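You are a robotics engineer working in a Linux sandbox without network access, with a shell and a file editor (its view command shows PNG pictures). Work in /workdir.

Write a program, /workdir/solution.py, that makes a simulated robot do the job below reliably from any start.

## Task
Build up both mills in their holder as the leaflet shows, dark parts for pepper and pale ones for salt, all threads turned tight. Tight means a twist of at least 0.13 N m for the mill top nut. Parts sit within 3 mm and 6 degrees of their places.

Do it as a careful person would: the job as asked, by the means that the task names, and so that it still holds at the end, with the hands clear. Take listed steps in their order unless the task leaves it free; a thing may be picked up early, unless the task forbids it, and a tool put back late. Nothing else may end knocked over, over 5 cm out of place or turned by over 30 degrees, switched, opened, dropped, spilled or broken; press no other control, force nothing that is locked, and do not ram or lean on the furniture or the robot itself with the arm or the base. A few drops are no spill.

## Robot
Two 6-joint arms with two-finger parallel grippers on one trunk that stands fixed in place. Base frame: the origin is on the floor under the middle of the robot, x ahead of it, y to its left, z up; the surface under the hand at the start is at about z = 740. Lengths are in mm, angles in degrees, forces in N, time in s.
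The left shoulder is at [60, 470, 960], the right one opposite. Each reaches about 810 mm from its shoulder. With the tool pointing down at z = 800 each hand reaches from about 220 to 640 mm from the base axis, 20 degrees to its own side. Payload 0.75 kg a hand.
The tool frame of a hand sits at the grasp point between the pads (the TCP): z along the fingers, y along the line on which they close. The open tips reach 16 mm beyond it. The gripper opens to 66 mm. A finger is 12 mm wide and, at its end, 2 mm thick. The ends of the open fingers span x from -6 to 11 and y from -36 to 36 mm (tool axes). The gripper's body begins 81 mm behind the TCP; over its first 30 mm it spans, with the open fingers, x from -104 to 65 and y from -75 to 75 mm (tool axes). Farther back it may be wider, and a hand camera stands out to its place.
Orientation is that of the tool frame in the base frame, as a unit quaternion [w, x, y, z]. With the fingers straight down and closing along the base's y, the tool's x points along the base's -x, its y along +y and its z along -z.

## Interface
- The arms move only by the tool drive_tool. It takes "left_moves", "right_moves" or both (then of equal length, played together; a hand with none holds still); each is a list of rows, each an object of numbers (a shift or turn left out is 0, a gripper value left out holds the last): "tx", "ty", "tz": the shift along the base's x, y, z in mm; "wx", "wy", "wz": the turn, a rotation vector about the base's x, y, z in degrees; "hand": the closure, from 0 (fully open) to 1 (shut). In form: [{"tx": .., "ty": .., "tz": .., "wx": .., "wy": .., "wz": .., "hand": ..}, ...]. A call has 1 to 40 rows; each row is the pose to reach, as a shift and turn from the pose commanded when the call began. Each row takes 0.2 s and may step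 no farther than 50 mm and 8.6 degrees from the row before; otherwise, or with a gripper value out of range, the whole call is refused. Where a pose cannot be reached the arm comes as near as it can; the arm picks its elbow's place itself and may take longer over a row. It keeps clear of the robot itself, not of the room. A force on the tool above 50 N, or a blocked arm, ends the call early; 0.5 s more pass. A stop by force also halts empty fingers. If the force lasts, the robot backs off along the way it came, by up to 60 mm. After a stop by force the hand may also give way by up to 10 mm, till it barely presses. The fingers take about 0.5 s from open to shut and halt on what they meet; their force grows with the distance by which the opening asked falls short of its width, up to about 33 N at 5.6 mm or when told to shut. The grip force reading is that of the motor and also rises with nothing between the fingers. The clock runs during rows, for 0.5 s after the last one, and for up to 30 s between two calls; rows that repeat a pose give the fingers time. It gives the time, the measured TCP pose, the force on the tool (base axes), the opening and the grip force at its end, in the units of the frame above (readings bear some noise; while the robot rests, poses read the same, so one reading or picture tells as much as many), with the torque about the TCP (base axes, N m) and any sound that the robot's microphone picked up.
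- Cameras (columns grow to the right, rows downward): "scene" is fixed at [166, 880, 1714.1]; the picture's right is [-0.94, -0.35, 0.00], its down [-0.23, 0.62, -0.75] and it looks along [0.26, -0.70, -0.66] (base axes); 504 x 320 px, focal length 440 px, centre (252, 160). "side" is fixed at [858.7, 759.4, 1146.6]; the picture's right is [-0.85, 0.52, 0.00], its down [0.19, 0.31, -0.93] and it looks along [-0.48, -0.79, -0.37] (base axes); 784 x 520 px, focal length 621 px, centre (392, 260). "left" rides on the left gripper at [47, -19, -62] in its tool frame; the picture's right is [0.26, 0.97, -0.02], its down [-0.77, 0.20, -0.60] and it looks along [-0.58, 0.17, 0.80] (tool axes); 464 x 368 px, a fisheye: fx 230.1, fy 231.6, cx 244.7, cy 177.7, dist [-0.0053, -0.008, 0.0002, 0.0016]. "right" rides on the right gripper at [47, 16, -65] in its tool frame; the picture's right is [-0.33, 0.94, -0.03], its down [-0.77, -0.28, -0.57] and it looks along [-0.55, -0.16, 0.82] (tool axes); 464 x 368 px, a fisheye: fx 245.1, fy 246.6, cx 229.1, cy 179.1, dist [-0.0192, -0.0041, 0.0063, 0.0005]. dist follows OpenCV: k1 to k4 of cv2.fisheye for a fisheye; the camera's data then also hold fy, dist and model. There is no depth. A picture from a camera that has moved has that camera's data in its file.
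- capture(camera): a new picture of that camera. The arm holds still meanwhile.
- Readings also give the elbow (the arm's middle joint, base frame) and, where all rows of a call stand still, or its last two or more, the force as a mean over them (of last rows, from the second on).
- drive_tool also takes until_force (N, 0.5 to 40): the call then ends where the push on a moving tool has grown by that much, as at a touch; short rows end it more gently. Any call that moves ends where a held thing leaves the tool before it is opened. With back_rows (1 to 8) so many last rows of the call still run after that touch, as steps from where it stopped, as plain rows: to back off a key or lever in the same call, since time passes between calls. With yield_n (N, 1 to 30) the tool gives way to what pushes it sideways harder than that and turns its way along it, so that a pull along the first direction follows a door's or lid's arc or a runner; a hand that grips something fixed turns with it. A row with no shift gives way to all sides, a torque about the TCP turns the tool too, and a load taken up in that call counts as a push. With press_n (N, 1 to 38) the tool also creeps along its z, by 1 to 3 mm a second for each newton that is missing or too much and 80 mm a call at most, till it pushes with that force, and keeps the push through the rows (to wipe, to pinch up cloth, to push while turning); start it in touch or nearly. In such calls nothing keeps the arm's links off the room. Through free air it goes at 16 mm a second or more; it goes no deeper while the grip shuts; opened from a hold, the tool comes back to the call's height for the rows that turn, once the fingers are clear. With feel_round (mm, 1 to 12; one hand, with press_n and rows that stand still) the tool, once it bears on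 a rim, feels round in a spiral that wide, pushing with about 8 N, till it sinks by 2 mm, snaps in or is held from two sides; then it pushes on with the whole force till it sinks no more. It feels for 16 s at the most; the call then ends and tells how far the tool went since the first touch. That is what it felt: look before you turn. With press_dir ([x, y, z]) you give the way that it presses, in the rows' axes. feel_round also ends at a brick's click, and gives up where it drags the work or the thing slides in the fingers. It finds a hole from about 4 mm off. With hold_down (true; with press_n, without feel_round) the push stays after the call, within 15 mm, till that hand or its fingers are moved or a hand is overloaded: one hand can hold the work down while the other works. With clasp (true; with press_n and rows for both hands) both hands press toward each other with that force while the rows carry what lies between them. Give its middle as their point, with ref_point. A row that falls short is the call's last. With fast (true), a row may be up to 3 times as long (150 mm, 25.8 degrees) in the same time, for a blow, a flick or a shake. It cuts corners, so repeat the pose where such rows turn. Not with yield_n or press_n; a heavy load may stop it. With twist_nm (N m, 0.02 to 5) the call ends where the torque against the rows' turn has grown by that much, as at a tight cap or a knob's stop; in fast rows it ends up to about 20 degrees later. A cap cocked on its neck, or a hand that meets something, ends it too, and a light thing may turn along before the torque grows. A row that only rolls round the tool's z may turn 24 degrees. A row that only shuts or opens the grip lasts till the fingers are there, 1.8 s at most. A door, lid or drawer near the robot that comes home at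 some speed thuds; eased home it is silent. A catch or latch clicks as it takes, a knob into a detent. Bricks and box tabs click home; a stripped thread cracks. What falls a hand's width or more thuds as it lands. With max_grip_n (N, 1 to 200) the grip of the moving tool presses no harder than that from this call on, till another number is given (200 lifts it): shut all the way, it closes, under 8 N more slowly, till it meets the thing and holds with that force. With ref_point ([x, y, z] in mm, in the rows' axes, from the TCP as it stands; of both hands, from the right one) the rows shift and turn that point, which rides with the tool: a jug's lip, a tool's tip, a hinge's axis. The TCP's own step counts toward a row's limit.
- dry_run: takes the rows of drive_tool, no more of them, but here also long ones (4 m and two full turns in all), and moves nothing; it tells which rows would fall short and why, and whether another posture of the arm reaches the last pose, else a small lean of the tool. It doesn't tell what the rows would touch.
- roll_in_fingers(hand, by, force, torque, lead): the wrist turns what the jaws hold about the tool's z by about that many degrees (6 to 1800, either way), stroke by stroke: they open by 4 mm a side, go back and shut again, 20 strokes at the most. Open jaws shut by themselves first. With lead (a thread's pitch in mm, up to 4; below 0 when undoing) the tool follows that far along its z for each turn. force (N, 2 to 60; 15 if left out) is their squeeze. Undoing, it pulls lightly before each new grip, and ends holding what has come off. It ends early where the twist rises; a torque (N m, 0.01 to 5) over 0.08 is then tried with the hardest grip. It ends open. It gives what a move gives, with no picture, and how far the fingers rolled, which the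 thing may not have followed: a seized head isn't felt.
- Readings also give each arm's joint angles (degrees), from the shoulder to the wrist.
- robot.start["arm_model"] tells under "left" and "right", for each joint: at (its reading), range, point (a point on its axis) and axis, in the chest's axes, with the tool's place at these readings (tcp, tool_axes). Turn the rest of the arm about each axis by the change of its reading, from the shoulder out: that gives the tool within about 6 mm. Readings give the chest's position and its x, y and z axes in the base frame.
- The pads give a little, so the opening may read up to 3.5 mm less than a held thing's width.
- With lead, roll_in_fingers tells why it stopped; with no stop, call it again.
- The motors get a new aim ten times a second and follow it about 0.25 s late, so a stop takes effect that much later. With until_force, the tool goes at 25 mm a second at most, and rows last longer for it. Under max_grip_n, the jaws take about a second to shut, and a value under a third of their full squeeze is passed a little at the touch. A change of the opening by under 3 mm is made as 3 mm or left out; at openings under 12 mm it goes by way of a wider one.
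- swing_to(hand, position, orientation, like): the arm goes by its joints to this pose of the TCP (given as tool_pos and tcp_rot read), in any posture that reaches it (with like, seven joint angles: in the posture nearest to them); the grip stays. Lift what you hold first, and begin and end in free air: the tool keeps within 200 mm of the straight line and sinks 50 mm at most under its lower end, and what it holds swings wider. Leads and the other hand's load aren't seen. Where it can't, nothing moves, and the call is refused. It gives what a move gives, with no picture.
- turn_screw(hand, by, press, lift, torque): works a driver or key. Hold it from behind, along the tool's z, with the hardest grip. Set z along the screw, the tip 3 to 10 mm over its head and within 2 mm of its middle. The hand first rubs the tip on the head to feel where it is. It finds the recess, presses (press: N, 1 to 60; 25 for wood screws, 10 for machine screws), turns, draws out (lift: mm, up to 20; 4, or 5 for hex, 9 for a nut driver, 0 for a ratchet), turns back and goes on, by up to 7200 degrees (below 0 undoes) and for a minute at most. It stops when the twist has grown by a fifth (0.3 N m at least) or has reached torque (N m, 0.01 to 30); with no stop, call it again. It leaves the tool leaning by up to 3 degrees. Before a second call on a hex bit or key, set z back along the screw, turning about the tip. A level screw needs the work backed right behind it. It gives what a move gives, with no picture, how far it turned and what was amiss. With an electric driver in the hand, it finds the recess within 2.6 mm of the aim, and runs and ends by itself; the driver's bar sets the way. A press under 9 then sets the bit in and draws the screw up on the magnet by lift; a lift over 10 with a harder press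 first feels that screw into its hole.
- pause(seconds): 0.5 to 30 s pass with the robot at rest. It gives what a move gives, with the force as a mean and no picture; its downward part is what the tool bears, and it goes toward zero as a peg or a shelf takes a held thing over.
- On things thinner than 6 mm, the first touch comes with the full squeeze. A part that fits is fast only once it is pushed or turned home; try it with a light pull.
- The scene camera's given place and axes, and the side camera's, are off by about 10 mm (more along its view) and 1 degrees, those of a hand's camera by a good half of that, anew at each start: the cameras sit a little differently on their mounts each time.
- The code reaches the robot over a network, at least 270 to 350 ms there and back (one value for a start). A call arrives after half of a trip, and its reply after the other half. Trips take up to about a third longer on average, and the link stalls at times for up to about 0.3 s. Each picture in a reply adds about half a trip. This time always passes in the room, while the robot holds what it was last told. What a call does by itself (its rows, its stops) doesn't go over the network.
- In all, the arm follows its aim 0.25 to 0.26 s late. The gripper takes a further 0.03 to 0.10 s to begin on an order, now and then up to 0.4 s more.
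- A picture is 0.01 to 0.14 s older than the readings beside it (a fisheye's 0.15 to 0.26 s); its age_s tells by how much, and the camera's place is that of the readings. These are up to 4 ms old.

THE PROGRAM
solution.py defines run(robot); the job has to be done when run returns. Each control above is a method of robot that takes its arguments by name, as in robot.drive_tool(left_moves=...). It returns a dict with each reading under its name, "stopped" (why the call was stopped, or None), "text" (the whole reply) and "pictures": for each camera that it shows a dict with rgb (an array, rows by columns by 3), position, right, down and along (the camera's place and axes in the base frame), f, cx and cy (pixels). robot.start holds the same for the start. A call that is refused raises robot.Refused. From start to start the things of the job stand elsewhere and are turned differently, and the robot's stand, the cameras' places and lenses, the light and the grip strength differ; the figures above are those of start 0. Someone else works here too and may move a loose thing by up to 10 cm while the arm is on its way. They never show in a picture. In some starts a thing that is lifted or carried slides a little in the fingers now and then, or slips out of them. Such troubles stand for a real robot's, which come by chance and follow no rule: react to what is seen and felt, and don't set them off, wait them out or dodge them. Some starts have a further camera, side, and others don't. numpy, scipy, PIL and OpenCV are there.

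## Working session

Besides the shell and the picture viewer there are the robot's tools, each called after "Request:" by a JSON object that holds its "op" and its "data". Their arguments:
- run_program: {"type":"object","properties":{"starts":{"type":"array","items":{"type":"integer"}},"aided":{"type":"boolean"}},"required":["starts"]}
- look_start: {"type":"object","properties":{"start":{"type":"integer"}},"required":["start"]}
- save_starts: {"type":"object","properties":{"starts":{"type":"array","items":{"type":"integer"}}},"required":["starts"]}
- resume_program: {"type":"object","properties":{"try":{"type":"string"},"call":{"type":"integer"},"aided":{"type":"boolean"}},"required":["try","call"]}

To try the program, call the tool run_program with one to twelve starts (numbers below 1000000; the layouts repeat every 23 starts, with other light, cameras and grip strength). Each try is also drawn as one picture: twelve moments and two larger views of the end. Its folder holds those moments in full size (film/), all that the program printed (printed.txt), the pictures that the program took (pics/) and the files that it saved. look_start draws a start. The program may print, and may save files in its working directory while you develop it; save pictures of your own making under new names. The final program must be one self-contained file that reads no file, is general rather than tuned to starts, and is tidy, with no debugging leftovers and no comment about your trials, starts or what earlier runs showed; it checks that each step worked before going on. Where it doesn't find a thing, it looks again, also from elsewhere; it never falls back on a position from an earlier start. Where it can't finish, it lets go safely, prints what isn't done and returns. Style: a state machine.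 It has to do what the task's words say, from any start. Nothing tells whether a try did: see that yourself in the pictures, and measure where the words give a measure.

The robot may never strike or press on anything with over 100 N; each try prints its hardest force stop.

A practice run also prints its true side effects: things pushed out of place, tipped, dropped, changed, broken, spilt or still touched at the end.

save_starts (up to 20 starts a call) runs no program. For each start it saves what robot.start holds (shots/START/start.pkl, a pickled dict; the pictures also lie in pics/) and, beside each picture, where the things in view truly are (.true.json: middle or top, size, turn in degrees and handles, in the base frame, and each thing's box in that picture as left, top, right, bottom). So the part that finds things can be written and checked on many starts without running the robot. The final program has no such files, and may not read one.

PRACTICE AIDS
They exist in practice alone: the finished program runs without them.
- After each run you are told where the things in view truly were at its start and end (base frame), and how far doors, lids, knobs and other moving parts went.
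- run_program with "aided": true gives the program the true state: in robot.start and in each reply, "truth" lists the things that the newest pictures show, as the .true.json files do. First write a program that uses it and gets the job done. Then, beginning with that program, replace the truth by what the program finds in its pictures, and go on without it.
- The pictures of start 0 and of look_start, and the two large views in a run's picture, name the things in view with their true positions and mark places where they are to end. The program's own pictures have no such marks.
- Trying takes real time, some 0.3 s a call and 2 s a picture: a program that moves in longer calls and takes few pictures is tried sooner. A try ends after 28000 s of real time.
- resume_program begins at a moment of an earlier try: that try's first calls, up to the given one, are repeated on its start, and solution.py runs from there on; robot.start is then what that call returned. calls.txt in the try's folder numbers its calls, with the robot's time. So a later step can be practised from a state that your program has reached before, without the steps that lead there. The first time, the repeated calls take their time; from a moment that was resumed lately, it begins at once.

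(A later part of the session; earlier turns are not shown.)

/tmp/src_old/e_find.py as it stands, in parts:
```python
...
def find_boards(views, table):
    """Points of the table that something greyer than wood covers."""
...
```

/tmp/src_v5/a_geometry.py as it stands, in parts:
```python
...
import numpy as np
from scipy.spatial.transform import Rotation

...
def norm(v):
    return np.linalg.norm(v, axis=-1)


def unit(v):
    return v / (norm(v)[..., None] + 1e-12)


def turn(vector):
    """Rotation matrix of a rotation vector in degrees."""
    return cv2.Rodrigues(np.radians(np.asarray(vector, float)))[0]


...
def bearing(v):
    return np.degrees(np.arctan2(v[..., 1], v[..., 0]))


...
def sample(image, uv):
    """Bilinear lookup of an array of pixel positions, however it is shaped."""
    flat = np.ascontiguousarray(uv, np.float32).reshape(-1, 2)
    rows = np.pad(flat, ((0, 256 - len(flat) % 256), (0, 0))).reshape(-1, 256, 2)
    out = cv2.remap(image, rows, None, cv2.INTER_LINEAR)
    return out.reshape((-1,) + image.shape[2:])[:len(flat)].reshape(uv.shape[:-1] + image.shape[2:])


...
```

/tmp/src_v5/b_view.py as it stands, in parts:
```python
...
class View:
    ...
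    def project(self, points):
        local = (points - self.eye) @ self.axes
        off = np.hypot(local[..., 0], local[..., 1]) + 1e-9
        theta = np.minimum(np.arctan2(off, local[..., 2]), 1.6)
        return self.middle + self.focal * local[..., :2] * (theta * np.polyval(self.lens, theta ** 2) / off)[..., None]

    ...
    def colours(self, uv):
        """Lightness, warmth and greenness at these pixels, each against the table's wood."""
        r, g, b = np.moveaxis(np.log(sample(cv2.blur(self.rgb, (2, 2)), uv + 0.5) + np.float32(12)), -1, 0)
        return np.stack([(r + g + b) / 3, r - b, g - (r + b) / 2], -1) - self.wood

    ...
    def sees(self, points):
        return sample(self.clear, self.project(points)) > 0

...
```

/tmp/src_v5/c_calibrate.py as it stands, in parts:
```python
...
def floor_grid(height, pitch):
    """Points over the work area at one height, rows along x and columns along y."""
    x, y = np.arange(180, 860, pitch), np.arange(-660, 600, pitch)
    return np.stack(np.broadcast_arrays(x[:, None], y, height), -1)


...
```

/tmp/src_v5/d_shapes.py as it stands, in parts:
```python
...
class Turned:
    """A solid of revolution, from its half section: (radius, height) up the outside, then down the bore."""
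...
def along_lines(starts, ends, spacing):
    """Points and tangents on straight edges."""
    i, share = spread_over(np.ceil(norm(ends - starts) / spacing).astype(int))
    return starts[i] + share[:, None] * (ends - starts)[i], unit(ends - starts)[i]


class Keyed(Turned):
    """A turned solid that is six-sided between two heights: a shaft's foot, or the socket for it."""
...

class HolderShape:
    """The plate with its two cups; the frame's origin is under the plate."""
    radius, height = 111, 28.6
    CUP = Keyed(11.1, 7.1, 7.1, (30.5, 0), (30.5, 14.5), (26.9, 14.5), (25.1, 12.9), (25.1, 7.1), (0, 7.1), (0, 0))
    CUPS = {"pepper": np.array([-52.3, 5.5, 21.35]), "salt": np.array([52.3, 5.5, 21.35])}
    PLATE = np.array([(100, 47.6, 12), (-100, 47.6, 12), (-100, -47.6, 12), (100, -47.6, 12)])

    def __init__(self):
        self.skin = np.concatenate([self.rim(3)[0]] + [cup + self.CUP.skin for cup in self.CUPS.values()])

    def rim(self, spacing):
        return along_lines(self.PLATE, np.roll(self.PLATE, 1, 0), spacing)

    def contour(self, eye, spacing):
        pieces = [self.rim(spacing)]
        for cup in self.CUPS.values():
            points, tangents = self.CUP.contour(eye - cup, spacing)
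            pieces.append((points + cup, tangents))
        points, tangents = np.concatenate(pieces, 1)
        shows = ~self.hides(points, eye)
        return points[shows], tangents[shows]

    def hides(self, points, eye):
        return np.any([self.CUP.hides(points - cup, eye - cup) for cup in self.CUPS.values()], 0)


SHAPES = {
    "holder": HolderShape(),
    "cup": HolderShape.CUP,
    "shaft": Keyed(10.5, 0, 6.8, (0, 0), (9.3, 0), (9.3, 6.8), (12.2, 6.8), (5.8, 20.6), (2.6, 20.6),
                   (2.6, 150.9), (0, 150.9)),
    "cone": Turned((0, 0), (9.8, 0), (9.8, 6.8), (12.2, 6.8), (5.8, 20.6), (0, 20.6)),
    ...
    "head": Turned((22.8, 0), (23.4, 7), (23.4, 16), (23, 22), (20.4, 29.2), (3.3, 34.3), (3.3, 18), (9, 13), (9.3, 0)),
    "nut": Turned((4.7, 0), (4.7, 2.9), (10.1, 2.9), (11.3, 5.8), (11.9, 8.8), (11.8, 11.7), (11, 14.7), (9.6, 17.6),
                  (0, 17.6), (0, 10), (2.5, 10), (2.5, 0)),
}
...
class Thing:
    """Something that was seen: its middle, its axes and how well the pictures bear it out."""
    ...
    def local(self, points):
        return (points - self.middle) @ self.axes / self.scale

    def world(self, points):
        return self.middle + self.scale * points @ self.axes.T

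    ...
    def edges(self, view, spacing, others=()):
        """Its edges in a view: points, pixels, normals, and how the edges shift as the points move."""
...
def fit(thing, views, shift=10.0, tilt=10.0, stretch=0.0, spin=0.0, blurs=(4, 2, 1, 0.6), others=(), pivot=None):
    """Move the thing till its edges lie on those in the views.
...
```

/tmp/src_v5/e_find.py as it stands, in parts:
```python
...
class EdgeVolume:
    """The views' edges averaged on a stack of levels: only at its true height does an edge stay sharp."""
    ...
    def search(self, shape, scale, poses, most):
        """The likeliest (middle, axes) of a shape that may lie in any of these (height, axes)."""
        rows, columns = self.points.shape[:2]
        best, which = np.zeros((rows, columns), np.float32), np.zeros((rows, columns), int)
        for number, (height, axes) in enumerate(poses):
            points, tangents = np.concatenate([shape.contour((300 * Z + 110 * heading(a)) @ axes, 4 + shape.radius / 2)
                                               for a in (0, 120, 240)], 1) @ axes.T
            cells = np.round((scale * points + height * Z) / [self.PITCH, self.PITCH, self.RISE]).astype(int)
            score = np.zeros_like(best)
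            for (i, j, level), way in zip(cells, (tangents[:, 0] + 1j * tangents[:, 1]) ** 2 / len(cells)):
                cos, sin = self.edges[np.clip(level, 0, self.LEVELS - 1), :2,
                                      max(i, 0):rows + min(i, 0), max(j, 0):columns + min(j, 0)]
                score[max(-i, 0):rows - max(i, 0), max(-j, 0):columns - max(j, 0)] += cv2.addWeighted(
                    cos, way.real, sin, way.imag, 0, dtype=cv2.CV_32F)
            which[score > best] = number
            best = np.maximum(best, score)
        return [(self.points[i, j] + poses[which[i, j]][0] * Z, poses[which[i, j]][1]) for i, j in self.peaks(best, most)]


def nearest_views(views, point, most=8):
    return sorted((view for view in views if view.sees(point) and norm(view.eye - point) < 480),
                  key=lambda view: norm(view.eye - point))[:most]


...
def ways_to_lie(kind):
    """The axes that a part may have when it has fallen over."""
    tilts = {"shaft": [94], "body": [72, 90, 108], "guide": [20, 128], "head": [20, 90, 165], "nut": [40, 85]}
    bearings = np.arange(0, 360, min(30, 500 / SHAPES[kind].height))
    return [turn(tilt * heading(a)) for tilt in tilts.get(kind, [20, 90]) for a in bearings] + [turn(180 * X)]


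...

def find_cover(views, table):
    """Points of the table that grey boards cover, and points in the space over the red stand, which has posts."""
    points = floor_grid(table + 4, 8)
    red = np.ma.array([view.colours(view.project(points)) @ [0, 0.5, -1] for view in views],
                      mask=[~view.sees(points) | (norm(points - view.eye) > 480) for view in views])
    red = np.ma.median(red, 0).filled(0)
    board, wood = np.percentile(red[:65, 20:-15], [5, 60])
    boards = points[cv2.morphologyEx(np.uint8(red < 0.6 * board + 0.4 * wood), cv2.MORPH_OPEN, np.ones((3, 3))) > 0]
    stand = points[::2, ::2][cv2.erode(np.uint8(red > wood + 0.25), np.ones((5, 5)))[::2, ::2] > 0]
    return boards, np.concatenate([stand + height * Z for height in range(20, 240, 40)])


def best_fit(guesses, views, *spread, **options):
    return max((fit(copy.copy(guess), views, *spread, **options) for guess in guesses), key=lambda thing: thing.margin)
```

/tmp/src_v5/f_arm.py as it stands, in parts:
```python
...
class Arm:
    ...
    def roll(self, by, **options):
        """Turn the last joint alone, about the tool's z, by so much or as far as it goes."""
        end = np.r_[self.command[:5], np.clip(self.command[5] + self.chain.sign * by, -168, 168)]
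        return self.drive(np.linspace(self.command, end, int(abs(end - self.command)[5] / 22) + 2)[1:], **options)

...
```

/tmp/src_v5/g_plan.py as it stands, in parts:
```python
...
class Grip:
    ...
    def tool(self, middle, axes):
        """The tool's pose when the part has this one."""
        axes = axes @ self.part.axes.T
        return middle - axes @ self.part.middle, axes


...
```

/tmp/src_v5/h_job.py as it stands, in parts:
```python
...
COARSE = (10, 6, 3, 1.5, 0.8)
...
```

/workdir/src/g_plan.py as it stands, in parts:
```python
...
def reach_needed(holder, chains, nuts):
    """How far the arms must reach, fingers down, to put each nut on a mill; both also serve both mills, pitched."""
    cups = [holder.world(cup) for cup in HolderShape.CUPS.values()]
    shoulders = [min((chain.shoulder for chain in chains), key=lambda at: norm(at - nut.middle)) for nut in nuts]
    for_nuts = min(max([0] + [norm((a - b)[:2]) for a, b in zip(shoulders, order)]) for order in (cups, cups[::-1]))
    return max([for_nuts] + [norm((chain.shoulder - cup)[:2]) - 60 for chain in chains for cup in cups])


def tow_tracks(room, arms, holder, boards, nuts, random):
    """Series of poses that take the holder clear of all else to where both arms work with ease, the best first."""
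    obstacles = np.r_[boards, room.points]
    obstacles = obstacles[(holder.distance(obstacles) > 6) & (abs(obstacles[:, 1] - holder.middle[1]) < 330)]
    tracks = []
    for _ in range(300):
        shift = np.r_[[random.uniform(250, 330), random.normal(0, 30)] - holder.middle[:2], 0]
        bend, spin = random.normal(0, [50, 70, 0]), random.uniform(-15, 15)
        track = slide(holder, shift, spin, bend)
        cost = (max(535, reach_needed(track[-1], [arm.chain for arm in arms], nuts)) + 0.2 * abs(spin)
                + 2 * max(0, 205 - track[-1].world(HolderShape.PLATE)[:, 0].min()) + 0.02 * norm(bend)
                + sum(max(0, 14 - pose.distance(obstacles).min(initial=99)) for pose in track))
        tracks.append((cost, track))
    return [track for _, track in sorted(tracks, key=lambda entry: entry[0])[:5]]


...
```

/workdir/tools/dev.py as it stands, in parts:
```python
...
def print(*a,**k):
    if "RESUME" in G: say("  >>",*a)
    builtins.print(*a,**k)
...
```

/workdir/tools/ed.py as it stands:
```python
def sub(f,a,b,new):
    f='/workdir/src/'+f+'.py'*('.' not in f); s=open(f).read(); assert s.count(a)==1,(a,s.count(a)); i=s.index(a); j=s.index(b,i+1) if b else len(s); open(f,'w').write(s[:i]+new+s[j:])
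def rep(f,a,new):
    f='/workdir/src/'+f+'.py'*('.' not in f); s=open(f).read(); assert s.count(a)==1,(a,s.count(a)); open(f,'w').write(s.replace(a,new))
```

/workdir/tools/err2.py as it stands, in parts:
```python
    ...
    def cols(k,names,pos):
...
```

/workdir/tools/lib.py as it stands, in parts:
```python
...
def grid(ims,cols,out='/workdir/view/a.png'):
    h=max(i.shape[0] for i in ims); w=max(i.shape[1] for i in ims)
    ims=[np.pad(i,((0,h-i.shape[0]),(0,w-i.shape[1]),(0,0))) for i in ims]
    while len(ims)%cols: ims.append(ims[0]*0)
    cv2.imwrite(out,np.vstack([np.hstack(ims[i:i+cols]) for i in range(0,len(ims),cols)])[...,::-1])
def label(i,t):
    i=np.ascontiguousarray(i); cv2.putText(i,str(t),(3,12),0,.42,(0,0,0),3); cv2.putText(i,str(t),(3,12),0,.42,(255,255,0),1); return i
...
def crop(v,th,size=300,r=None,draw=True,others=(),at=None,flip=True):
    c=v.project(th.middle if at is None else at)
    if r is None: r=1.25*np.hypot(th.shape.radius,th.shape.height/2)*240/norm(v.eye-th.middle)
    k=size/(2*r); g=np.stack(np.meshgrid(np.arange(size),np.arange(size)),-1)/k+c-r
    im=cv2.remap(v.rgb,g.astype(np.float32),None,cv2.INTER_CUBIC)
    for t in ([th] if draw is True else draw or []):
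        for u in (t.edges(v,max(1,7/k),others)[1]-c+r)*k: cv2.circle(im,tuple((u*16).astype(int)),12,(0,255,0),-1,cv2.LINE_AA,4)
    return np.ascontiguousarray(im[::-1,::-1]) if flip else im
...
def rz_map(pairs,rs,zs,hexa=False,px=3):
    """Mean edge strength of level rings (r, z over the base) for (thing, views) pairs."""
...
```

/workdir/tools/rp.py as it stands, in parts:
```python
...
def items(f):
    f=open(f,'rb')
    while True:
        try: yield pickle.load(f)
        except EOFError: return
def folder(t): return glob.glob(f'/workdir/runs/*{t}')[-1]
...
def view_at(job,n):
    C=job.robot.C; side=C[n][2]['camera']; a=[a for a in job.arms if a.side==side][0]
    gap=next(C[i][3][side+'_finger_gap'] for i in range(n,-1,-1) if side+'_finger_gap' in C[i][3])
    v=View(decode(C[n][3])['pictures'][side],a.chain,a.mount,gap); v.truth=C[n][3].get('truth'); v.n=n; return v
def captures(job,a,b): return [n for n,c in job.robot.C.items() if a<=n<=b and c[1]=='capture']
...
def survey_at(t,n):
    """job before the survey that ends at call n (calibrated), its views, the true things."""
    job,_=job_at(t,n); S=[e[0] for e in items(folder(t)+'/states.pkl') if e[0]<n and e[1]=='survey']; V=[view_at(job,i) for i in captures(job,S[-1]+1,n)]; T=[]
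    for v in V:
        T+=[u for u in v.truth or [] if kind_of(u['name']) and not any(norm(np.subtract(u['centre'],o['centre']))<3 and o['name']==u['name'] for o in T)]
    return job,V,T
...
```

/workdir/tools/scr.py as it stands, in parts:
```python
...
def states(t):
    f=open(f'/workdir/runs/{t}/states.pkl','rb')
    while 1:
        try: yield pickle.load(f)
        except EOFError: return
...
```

```bash
cd /workdir/tools; python3 - <<'E'
from ed import *
rep('d_shapes.py','''Turned((4.7, 0), (4.7, 2.9), (10.1, 2.9), (11.3, 5.8), (11.9, 8.8), (11.8, 11.7), (11, 14.7), (9.6, 17.6),
                  (0, 17.6), (0, 10), (2.5, 10), (2.5, 0)),''','''Turned((6, 0), (6, 3.2), (11.2, 6.2), (11.9, 9), (11.8, 11.7), (11, 14.7), (9.6, 17.6),
                  (0, 17.6), (0, 10), (3.3, 10), (3.3, 0)),''')
E
./py <<'E'
job,V,T=survey_at('038_start8',1265); ims=[]
print([(u['centre'],u['tilt'],u['yaw']) for u in T if 'nut' in u['name']])
for n in captures(job,1265,1300):
    v=view_at(job,n); t=[u for u in v.truth or [] if 'nut' in u['name']]
    t=min(t,key=lambda u:norm(u['centre']-v.tool)) if t else None
    if t is None: continue
    c=np.array(t['centre']); print(n,c,t['tilt'],t['yaw'],v.tool.round())
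    ims.append(label(crop(v,Thing('nut',c,np.eye(3),1),250,r=24*240/norm(v.eye-c),draw=False),n))
c=[np.array(u['centre']) for u in T if 'nut' in u['name'] and u['tilt']>40][0]
for v in nearest_views(V,c,8): ims.append(label(crop(v,Thing('nut',c,np.eye(3),1),250,r=30*240/norm(v.eye-c),draw=False),f'{v.n} {norm(v.eye-c):.0f} b{bearing(v.eye-c):.0f}'))
grid(ims,5)
E
```

```text
[([268.0, 35.0, 912.0], 0, -165.0), ([543.0, -433.0, 757.0], 83, -17.0)]
1268 [ 543. -433.  757.] 83 -17.0 [ 496. -398.  821.]
1270 [ 543. -433.  757.] 83 -17.0 [ 536. -412.  798.]
1273 [ 543. -433.  757.] 83 -17.0 [ 508. -377.  814.]
1275 [ 543. -433.  757.] 83 -17.0 [ 543. -403.  791.]
1283 [ 545. -432.  794.] 84 -17.0 [ 544. -427.  798.]
1286 [ 456. -455.  781.] 168 -130.0 [ 453. -453.  788.]
1297 [ 459. -445.  754.] 180 -129.0 [ 420. -469.  835.]
1299 [ 459. -445.  754.] 180 -129.0 [ 454. -461.  801.]
```

View /workdir/view/a.png

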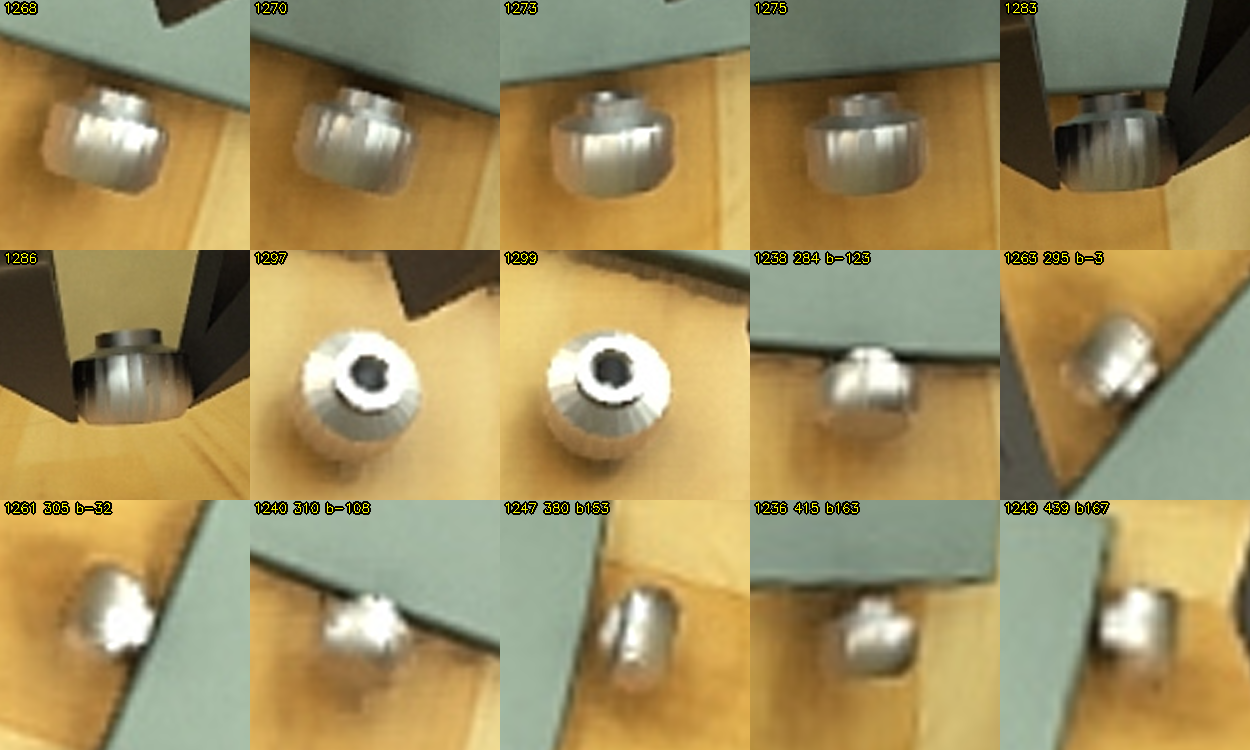

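```bash
cd /workdir/tools; ./py <<'E'
job,V,T=survey_at('038_start8',1265); ims=[]; k=job.holder.scale
nut=[p for p in job.loose if p.kind=='nut'][0]; print(nut.middle,nut.tilt,bearing(nut.axis))
for ns,c in (((1268,1270),nut.middle),((1273,1275),nut.middle),((1297,1299),nut.middle+[459-543,-12,-3]),(None,nut.middle)):
    W=[view_at(job,n) for n in ns] if ns else nearest_views(V,c,8)
    F=[fit(Thing('nut',c,w,k),W,3,8,blurs=COARSE if ns else (3,2,1.4,1,.6)) for w in [np.eye(3)]+ways_to_lie('nut')]
    F.sort(key=lambda t:-t.margin)
    print(ns,[(round(t.margin,2),round(t.tilt),round(bearing(t.axis))) for t in F[:7]])
    for v in W[:2]: ims.append(label(crop(v,F[0],300),v.n))
grid(ims,4)
E
```

```text
[ 541.  -440.3  755.4] 36.90415853520383 101.72276750475885
(1268, 1270) [(np.float64(0.27), 78, -103), (np.float64(0.27), 77, -102), (np.float64(0.24), 77, 85), (np.float64(0.22), 29, 73), (np.float64(0.22), 29, 68), (np.float64(0.21), 38, -111), (np.float64(0.21), 23, 73)]
(1273, 1275) [(np.float64(0.25), 79, -101), (np.float64(0.25), 80, -103), (np.float64(0.21), 84, 83), (np.float64(0.18), 43, -115), (np.float64(0.18), 30, 74), (np.float64(0.18), 32, 64), (np.float64(0.17), 37, 38)]
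(1297, 1299) [(np.float64(0.26), 13, -131), (np.float64(0.26), 20, -69), (np.float64(0.24), 36, -21), (np.float64(0.23), 42, -165), (np.float64(0.23), 44, -139), (np.float64(0.22), 177, 34), (np.float64(0.22), 38, -54)]
None [(np.float64(0.18), 36, 115), (np.float64(0.17), 37, 105), (np.float64(0.17), 79, -104), (np.float64(0.16), 76, -100), (np.float64(0.16), 6, 98), (np.float64(0.14), 35, 144), (np.float64(0.13), 43, 84)]
```

View /workdir/view/a.png

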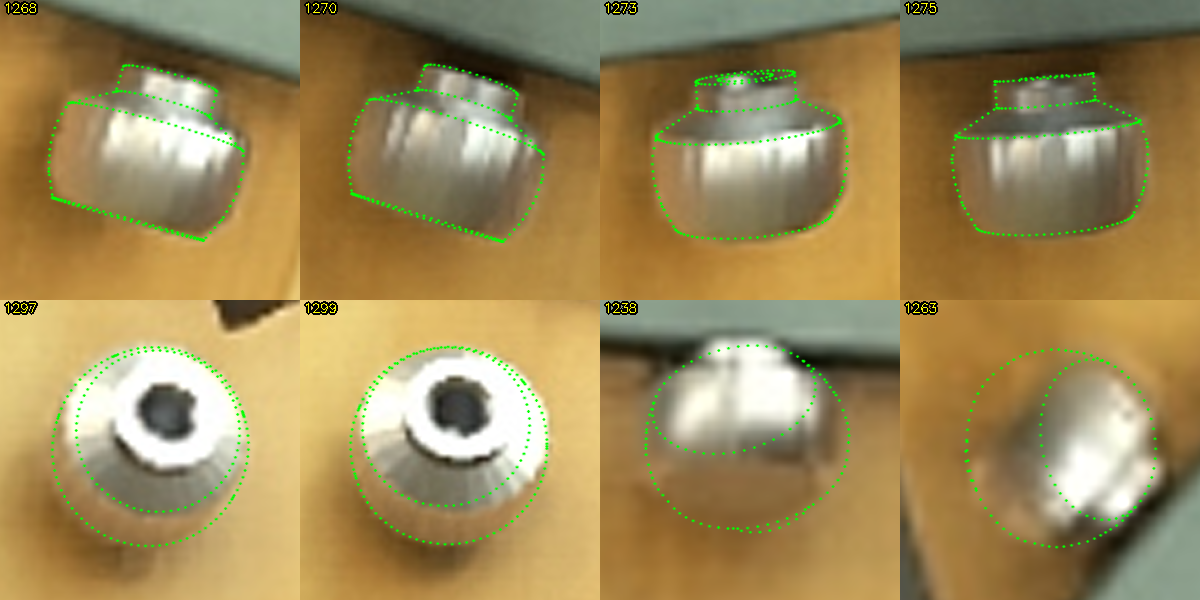

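```bash
cd /workdir/tools; ./py <<'E'
job,V,T=survey_at('038_start8',1265); ims=[]; k=job.holder.scale
nut=[p for p in job.loose if p.kind=='nut'][0]
c=nut.middle+[459-543,-12,-3]
W=[view_at(job,n) for n in (1297,1299)]
for sh in (3,6):
    F=[fit(Thing('nut',c,w,k),W,sh,8,blurs=COARSE) for w in [np.eye(3)]+ways_to_lie('nut')]
    t=F[-1]; print(sh,t.margin,t.middle-c,t.floor-job.table)
    for i in range(2):
        t=fit(copy.copy(t),W,sh,8,blurs=COARSE); print(t.margin,t.middle-c,t.floor-job.table,t.tilt)
    F.sort(key=lambda t:-t.margin); print([(round(float(t.margin),2),round(t.tilt),round(t.floor-job.table),len(t.edges(W[0],2)[0])) for t in F[:7]])
t=fit(Thing('nut',c,turn(180*X),k),W,6,8,blurs=COARSE)
for v in W: ims.append(label(crop(v,t,400),v.n))
# upright nuts, close
S=[(e[0],e[1]) for e in items(folder('038_start8')+'/states.pkl')]; print([s for s in S if s[1]=='pick'][-6:])
grid(ims,4)
E
```

```text
3 0.22196302132765977 [-1.2  2.8  2.5] 1.679181730571031
0.22100905068668467 [-1.2  2.8  2.6] 1.7734535706016459 177.03224391233303
0.22026864767507778 [-1.2  2.8  2.6] 1.772104912044938 177.05533451604043
[(0.26, 13, 0, 102), (0.26, 20, -2, 103), (0.24, 36, -2, 97), (0.23, 42, -2, 99), (0.23, 44, -1, 104), (0.22, 177, 2, 153), (0.22, 38, -1, 95)]
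6 0.22108521733993405 [-1.2  2.8  2.6] 1.8538013097501107
0.22301614245241427 [-1.2  2.8  2.6] 1.7725235771611096 176.96589242543618
0.22297660705665664 [-1.2  2.8  2.6] 1.7899062994149517 176.88994632203296
[(0.25, 20, -2, 103), (0.24, 36, -2, 99), (0.23, 41, -2, 101), (0.22, 44, -1, 106), (0.22, 38, -2, 93), (0.22, 40, -1, 91), (0.22, 177, 2, 155)]
[(778, 'pick'), (831, 'pick'), (874, 'pick'), (1265, 'pick'), (1270, 'pick'), (1293, 'pick')]
```

View /workdir/view/a.png

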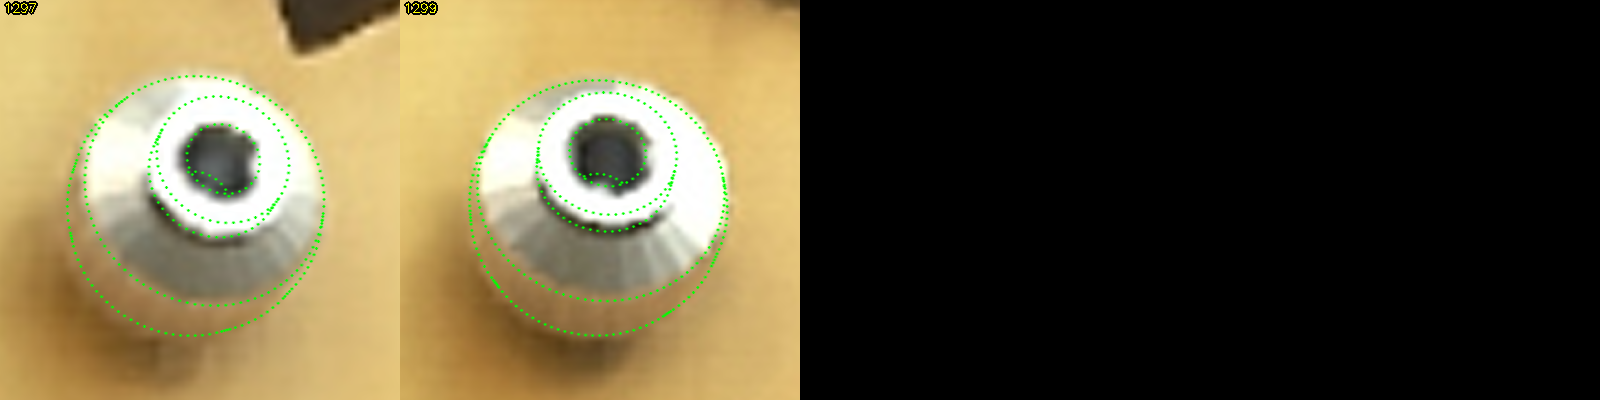

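```bash
cd /workdir/tools; python3 - <<'E'
from ed import *
sub('d_shapes.py','class HolderShape:','SHAPES = {','''class Plate:
    """A rectangular plate with turned solids (shape, place) on it; the frame's origin is under the plate."""

    def __init__(self, corner, *fittings):
        self.corners, self.fittings = np.array([(1, 1, 1), (-1, 1, 1), (-1, -1, 1), (1, -1, 1)]) * corner, fittings
        self.radius, self.height = np.hypot(*corner[:2]), corner[2]
        self.skin = np.concatenate([self.rim(3)[0]] + [place + shape.skin for shape, place in fittings])

    def rim(self, spacing):
        return along_lines(self.corners, np.roll(self.corners, 1, 0), spacing)

    def contour(self, eye, spacing):
        pieces = [self.rim(spacing)]
        for shape, place in self.fittings:
            points, tangents = shape.contour(eye - place, spacing)
            pieces.append((points + place, tangents))
        points, tangents = np.concatenate(pieces, 1)
        shows = ~self.hides(points, eye)
        return points[shows], tangents[shows]

    def hides(self, points, eye):
        hidden = np.zeros(len(points), bool)
        for shape, place in self.fittings:
            hidden |= shape.hides(points - place, eye - place)
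        return hidden


CUP = Keyed(11.1, 7.1, 7.1, (30.5, 0), (30.5, 14.5), (26.9, 14.5), (25.1, 12.9), (25.1, 7.1), (0, 7.1), (0, 0))
CUPS = {"pepper": np.array([-52.3, 5.5, 21.35]), "salt": np.array([52.3, 5.5, 21.35])}
''')
rep('d_shapes.py','''    "holder": HolderShape(),
    "cup": HolderShape.CUP,
''','''    "holder": Plate((100, 47.6, 12), *((CUP, place) for place in CUPS.values())),
    "cup": CUP,
    "board": Plate((111.8, 109.5, 7.7)),
    "socket": Turned((16, 0), (16, 13.3), (13, 13.3), (13, 0)),
    "peg": Turned((0, 0), (3.5, 0), (3.5, 12), (0, 12)),
''')
E
cat ed.py; cd ../src; sed -i 's/HolderShape\.CUPS/CUPS/g; s/HolderShape\.CUP\b/CUP/g; s/HolderShape\.PLATE/holder.shape.corners/' *.py; sed -i 's|@ axes, 4 + shape.radius / 2)|@ axes, min(4 + shape.radius / 2, 30))|' e_find.py; grep -n "HolderShape\|SHAPES = " *.py; cd ../tools; ./py <<'E'
ims=[];prs=[];pegs=[]
for t in ('038_start16','038_start7'):
    job,V,T=survey_at(t,66); k=job.holder.scale; E=EdgeVolume(V,job.table); t0=time.time()
    G=E.search(SHAPES['board'],k,[(7.7,turn(a*Z)) for a in np.arange(-45,45,1.5)],8)
    B=[fit(Thing('board',m-7.7*Z,a,k),nearest_views(V,m,14),3,0,spin=2) for m,a in E.search(SHAPES['board'],k,[(0,turn(a*Z)) for a in np.arange(-45,45,1.5)],8) for m in [m+7.7*Z]]
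    print(time.time()-t0,[(b.middle.round(1)-job.table*Z,round(bearing(b.axes[:,0]),1),round(float(b.margin),2)) for b in B])
    B=[B[0],[b for b in B if norm(b.middle-B[0].middle)>200][0]]; B.sort(key=lambda b:b.middle[1])
    for b,s in zip(B,(1,-1)):
        so=Thing('socket',b.world(np.array([74.5,s*66.5,14.35])),np.eye(3),k); pg=Thing('peg',b.world(np.array([-7.5,s*78.4,13.7])),np.eye(3),k)
        W=nearest_views(V,so.middle,8); p2=fit(copy.copy(pg),nearest_views(V,pg.middle,8),(4,4,.1),0); print(b.local(p2.middle),p2.margin)
        s2=fit(copy.copy(so),W,(3,3,.1),0); print(b.local(s2.middle),s2.margin)
        prs.append((s2,W)); pegs.append((p2,nearest_views(V,pg.middle,8)))
        ims+=[crop(W[0],s2,240,draw=False),crop(W[1],s2,240),crop(W[4],s2,240,draw=False),crop(pegs[-1][1][0],p2,240,r=16,draw=False),crop(pegs[-1][1][5],p2,240,r=16)]
rz_map(prs,np.arange(8,22,.25),np.arange(-3,18,.25))
grid(ims,5)
E
```

```text
def sub(f,a,b,new):
    f='/workdir/src/'+f+'.py'*('.' not in f); s=open(f).read(); assert s.count(a)==1,(a,s.count(a)); i=s.index(a); j=s.index(b,i+1) if b else len(s); open(f,'w').write(s[:i]+new+s[j:])
def rep(f,a,new):
    f='/workdir/src/'+f+'.py'*('.' not in f); s=open(f).read(); assert s.count(a)==1,(a,s.count(a)); open(f,'w').write(s.replace(a,new))
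d_shapes.py:114:SHAPES = {
2.9417214393615723 [(array([ 528.7, -358.9,   -2.8]), np.float64(-21.4), 0.44), (array([572.7, 176.4,  -3.6]), np.float64(-6.5), 0.34), (array([ 554.5, -293. ,   -2.7]), np.float64(-21.5), 0.17), (array([ 480.5, -157.2,    5.1]), np.float64(-28.3), 0.17), (array([467.5, 432.6,  -8.5]), np.float64(-6.2), 0.24), (array([ 459.8, -146. ,    4.6]), np.float64(-28.3), 0.18), (array([317.5, 449.2,  -8. ]), np.float64(-6.4), 0.23), (array([718.3, 404.7,  -9.1]), np.float64(-6.4), 0.27)]
[-4.6 76.  13.7] 0.07192363306576971
[73.7 66.  14.4] 0.12752013890700284
[-11.8 -79.   13.7] 0.09291806420037545
[ 75.5 -65.9  14.4] 0.20044111171173984
3.105971574783325 [(array([ 561.6, -272.9,   -2.5]), np.float64(15.2), 0.41), (array([525.8, 222.3,  -2.5]), np.float64(9.4), 0.48), (array([543.5, 225.2,  -2.3]), np.float64(9.3), 0.29), (array([581. ,  10.1,  -2.5]), np.float64(9.9), 0.23), (array([528.9,   8.8,   3.8]), np.float64(-3.4), 0.24), (array([552.9,   8. ,   5.8]), np.float64(-3.4), 0.19), (array([ 595.5, -263.7,   -2.2]), np.float64(15.1), 0.19), (array([ 549.9, -230.5,   -3.1]), np.float64(15.3), 0.17)]
[-5.2 77.7 13.7] 0.03346627494683403
[73.2 66.3 14.4] 0.1406509893059239
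[ -3.7 -75.2  13.7] 0.0738004367173652
[ 74.6 -66.2  14.4] 0.19811498013746834
[(12.8, 15.0, 0.3), (17.2, 15.2, 0.21), (14.0, 10.2, 0.18), (17.8, 4.0, 0.18), (15.8, 12.5, 0.17), (14.5, -0.2, 0.15), (11.8, 4.5, 0.12), (9.8, 8.2, 0.11)]
```

View /workdir/view/a.png

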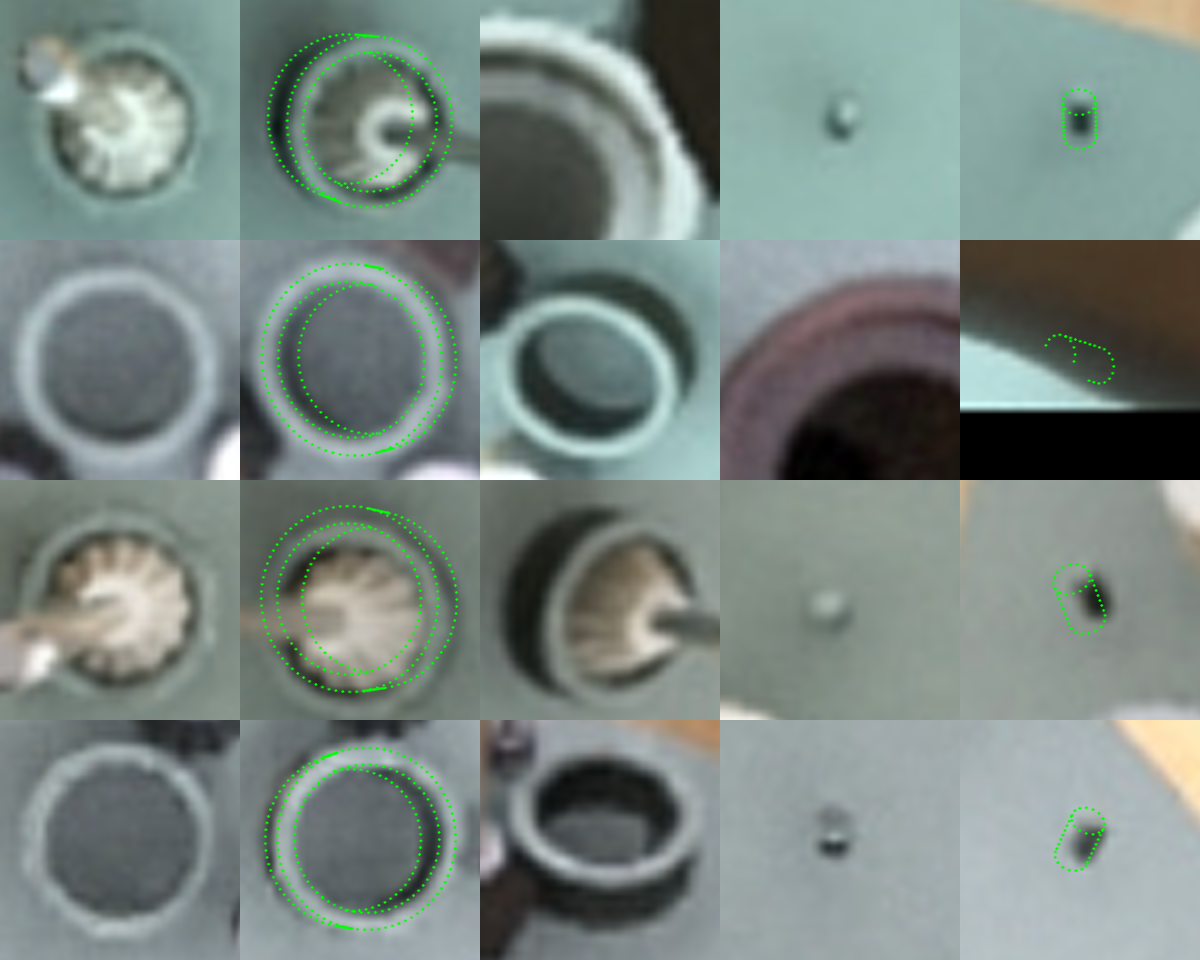

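```bash
cd /workdir/tools; python3 - <<'E'
from ed import *
rep('d_shapes.py','''    "socket": Turned((16, 0), (16, 13.3), (13, 13.3), (13, 0)),
    "peg": Turned((0, 0), (3.5, 0), (3.5, 12), (0, 12)),
''','')
sub('e_find.py','def find_cover(','def best_fit','''def find_boards(volume, views, scale):
    """Points of the two parts boards, and the middles of the rims of the sockets that stand on them."""
    boards = []
    for middle, axes in volume.search(SHAPES["board"], scale, [(0, turn(a * Z)) for a in np.arange(-45, 45, 1.5)], 8):
        if len(boards) < 2 and all(norm(middle - board.middle) > 200 for board in boards):
            boards.append(fit(Thing("board", middle, axes, scale), views, 3, 0, spin=2))
    boards.sort(key=lambda board: board.middle[1])
    grid = np.array(list(itertools.product(range(-110, 111, 10), range(-110, 111, 10), [6])))
    return (np.concatenate([board.world(grid) for board in boards]),
            [board.world(np.array([74.5, 66.3 * side, 22])) for board, side in zip(boards, (1, -1))])


def find_surroundings(views, table, covered):
    """Points where no part can lie (on the leaflet, beyond the table), and points over the red stand, which has posts."""
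    points = floor_grid(table + 4, 8)
    red = np.ma.array([view.colours(view.project(points)) @ [0, 0.5, -1] for view in views],
                      mask=[~view.sees(points) | (norm(points - view.eye) > 480) for view in views])
    red = np.ma.median(red, 0).filled(0)
    grey, wood = np.percentile(red[:65, 20:-15], [5, 60])
    foreign = (red < 0.4 * grey + 0.6 * wood) & (KDTree(covered).query(points)[0] > 25)
    foreign = cv2.morphologyEx(np.uint8(foreign), cv2.MORPH_OPEN, np.ones((9, 9)))
    stand = points[::2, ::2][cv2.erode(np.uint8(red > wood + 0.25), np.ones((5, 5)))[::2, ::2] > 0]
    return points[foreign > 0], np.concatenate([stand + height * Z for height in range(20, 240, 40)])


''')
rep('a_geometry.py','from scipy.spatial.transform','from scipy.spatial import KDTree\nfrom scipy.spatial.transform')
E
./py <<'E'
print([(j['range']) for j in START['arm_model']['left']['joints']] if 'joints' in START['arm_model']['left'] else START['arm_model']['left'])
ims=[]
def mosaic(V,table,pitch=4):
    P=floor_grid(table+6,pitch); tot=0; W=1e-6
    for v in V:
        w=v.sees(P)*np.clip(-unit(P-v.eye)[...,2]-.6,0,1)**4
        tot=tot+w[...,None]*sample(v.rgb,v.project(P)); W=W+w
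    return np.uint8(tot/W[...,None])
for t in '030_start1 030_start2 030_start3 035_start5 035_start6 038_start7 038_start8 035_start9 038_start10 038_start11 035_start12 038_start13 035_start14 038_start16 035_start17 038_start18 038_start19 035_start23 030_start0'.split():
    job,V,T=survey_at(t,66); E=EdgeVolume(V,job.table); B,S=find_boards(E,V,job.holder.scale); F,st=find_surroundings(V,job.table,np.r_[B,job.holder.world(job.holder.shape.skin)])
    im=mosaic(V,job.table)
    for P,c in((B,(0,0,255)),(F,(255,0,255)),(st,(0,255,255)),(np.array(S),(255,0,0))):
        for p in P: cv2.circle(im,(int((p[1]+660)/4+.5),int((p[0]-180)/4+.5)),2*(len(P)==2),c,-1)
    ims.append(label(im[::-1,::-1].copy(),t))
grid(ims,4)
E
```

```text
{'at': [60.8, 18.53, 0.0, 61.9, 0.14, 100.54, 60.55], 'range': [[-175.0, 175.0], [-104.0, 70.0], [0.0, 0.0], [2.0, 178.0], [-175.0, 175.0], [-105.0, 126.0], [-175.0, 175.0]], 'point': [[60.0, 470.0, -48.1], [60.0, 470.0, 0.0], [60.0, 470.0, 0.0], [134.1, 337.5, 265.5], [230.3, 165.3, 298.8], [278.4, 79.3, 315.4], [277.3, 80.7, 210.7]], 'axis': [[0.0, 0.0, -1.0], [0.8729, 0.4879, 0.0], [0.0, 0.0, 0.0], [0.8729, 0.4879, 0.0], [-0.4811, 0.8608, -0.1663], [0.8731, 0.4875, -0.0024], [0.0103, -0.0135, 0.9999]], 'slides': [False, False, False, False, False, False, False], 'tcp': [276.4, 82.0, 115.7], 'tool_axes': [[-0.9999, 0.004, 0.0096], [0.0041, 0.9999, 0.0135], [-0.0095, 0.0135, -0.9999]]}
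```

View /workdir/view/a.png

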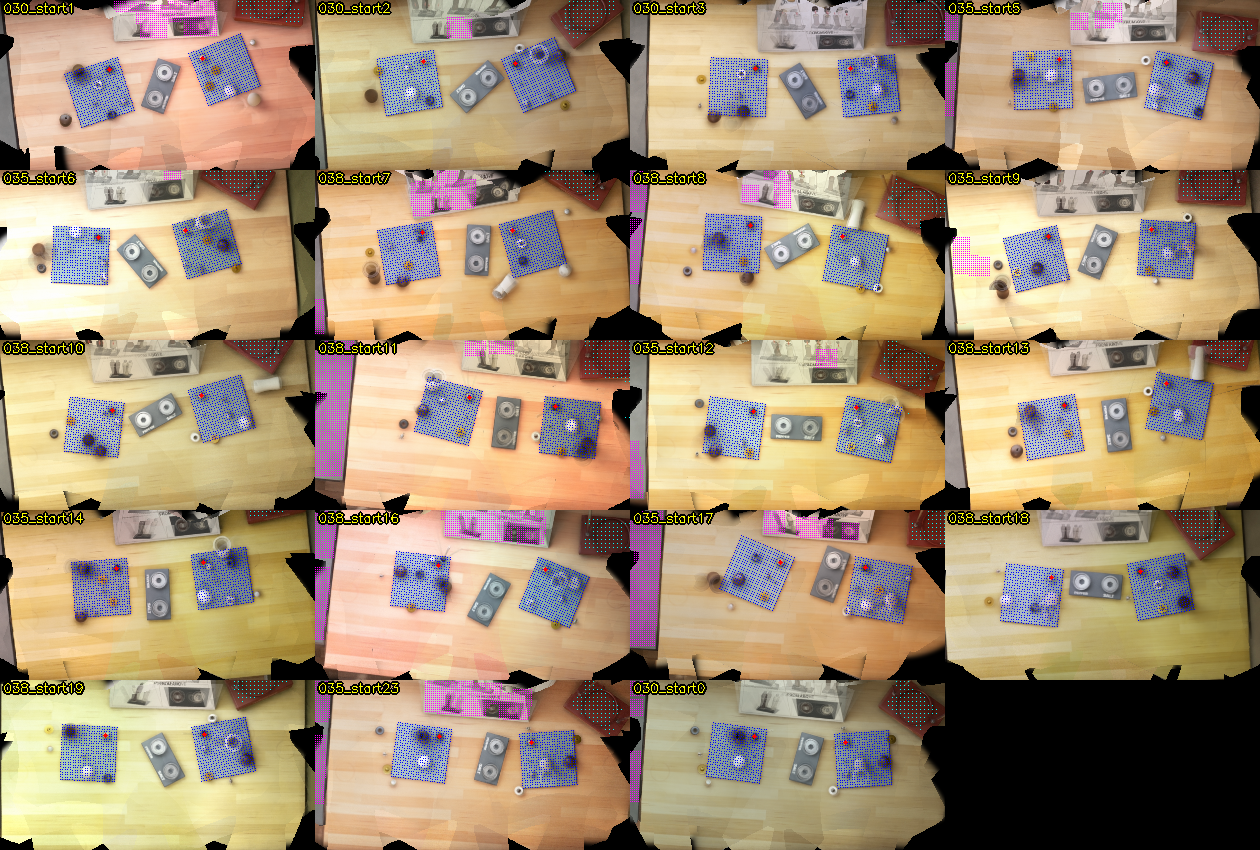

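```bash
cd /workdir/tools; ./py <<'E'
ims=[]; D={}
for t in '030_start1 030_start2 030_start3 035_start5 035_start6 038_start7 038_start8 035_start9 038_start10 038_start11 035_start12 038_start13 035_start14 038_start16 035_start17 038_start18 038_start19 035_start23 030_start0'.split():
    job,V,T=survey_at(t,66); points = floor_grid(job.table + 4, 8)
    C=np.ma.array([v.colours(v.project(points)) for v in V],mask=[np.repeat((~v.sees(points)|(norm(points-v.eye)>480))[...,None],3,-1) for v in V])
    C=np.ma.median(C,0).filled(0); D[t]=C
    w=C[...,1]; grey,wood=np.percentile(w[:65,20:-15],[5,60]); u=(w-grey)/(wood-grey)
    im=cv2.applyColorMap(np.uint8(np.clip(u/1.25,0,1)*255),cv2.COLORMAP_JET)[::-1,::-1,::-1]
    ims.append(label(cv2.resize(im,None,fx=2,fy=2,interpolation=0),f'{t} {wood-grey:.2f}'))
pickle.dump(D,open('/tmp/cols.pkl','wb'))
grid(ims,4)
E
```

```text
(no output)
```

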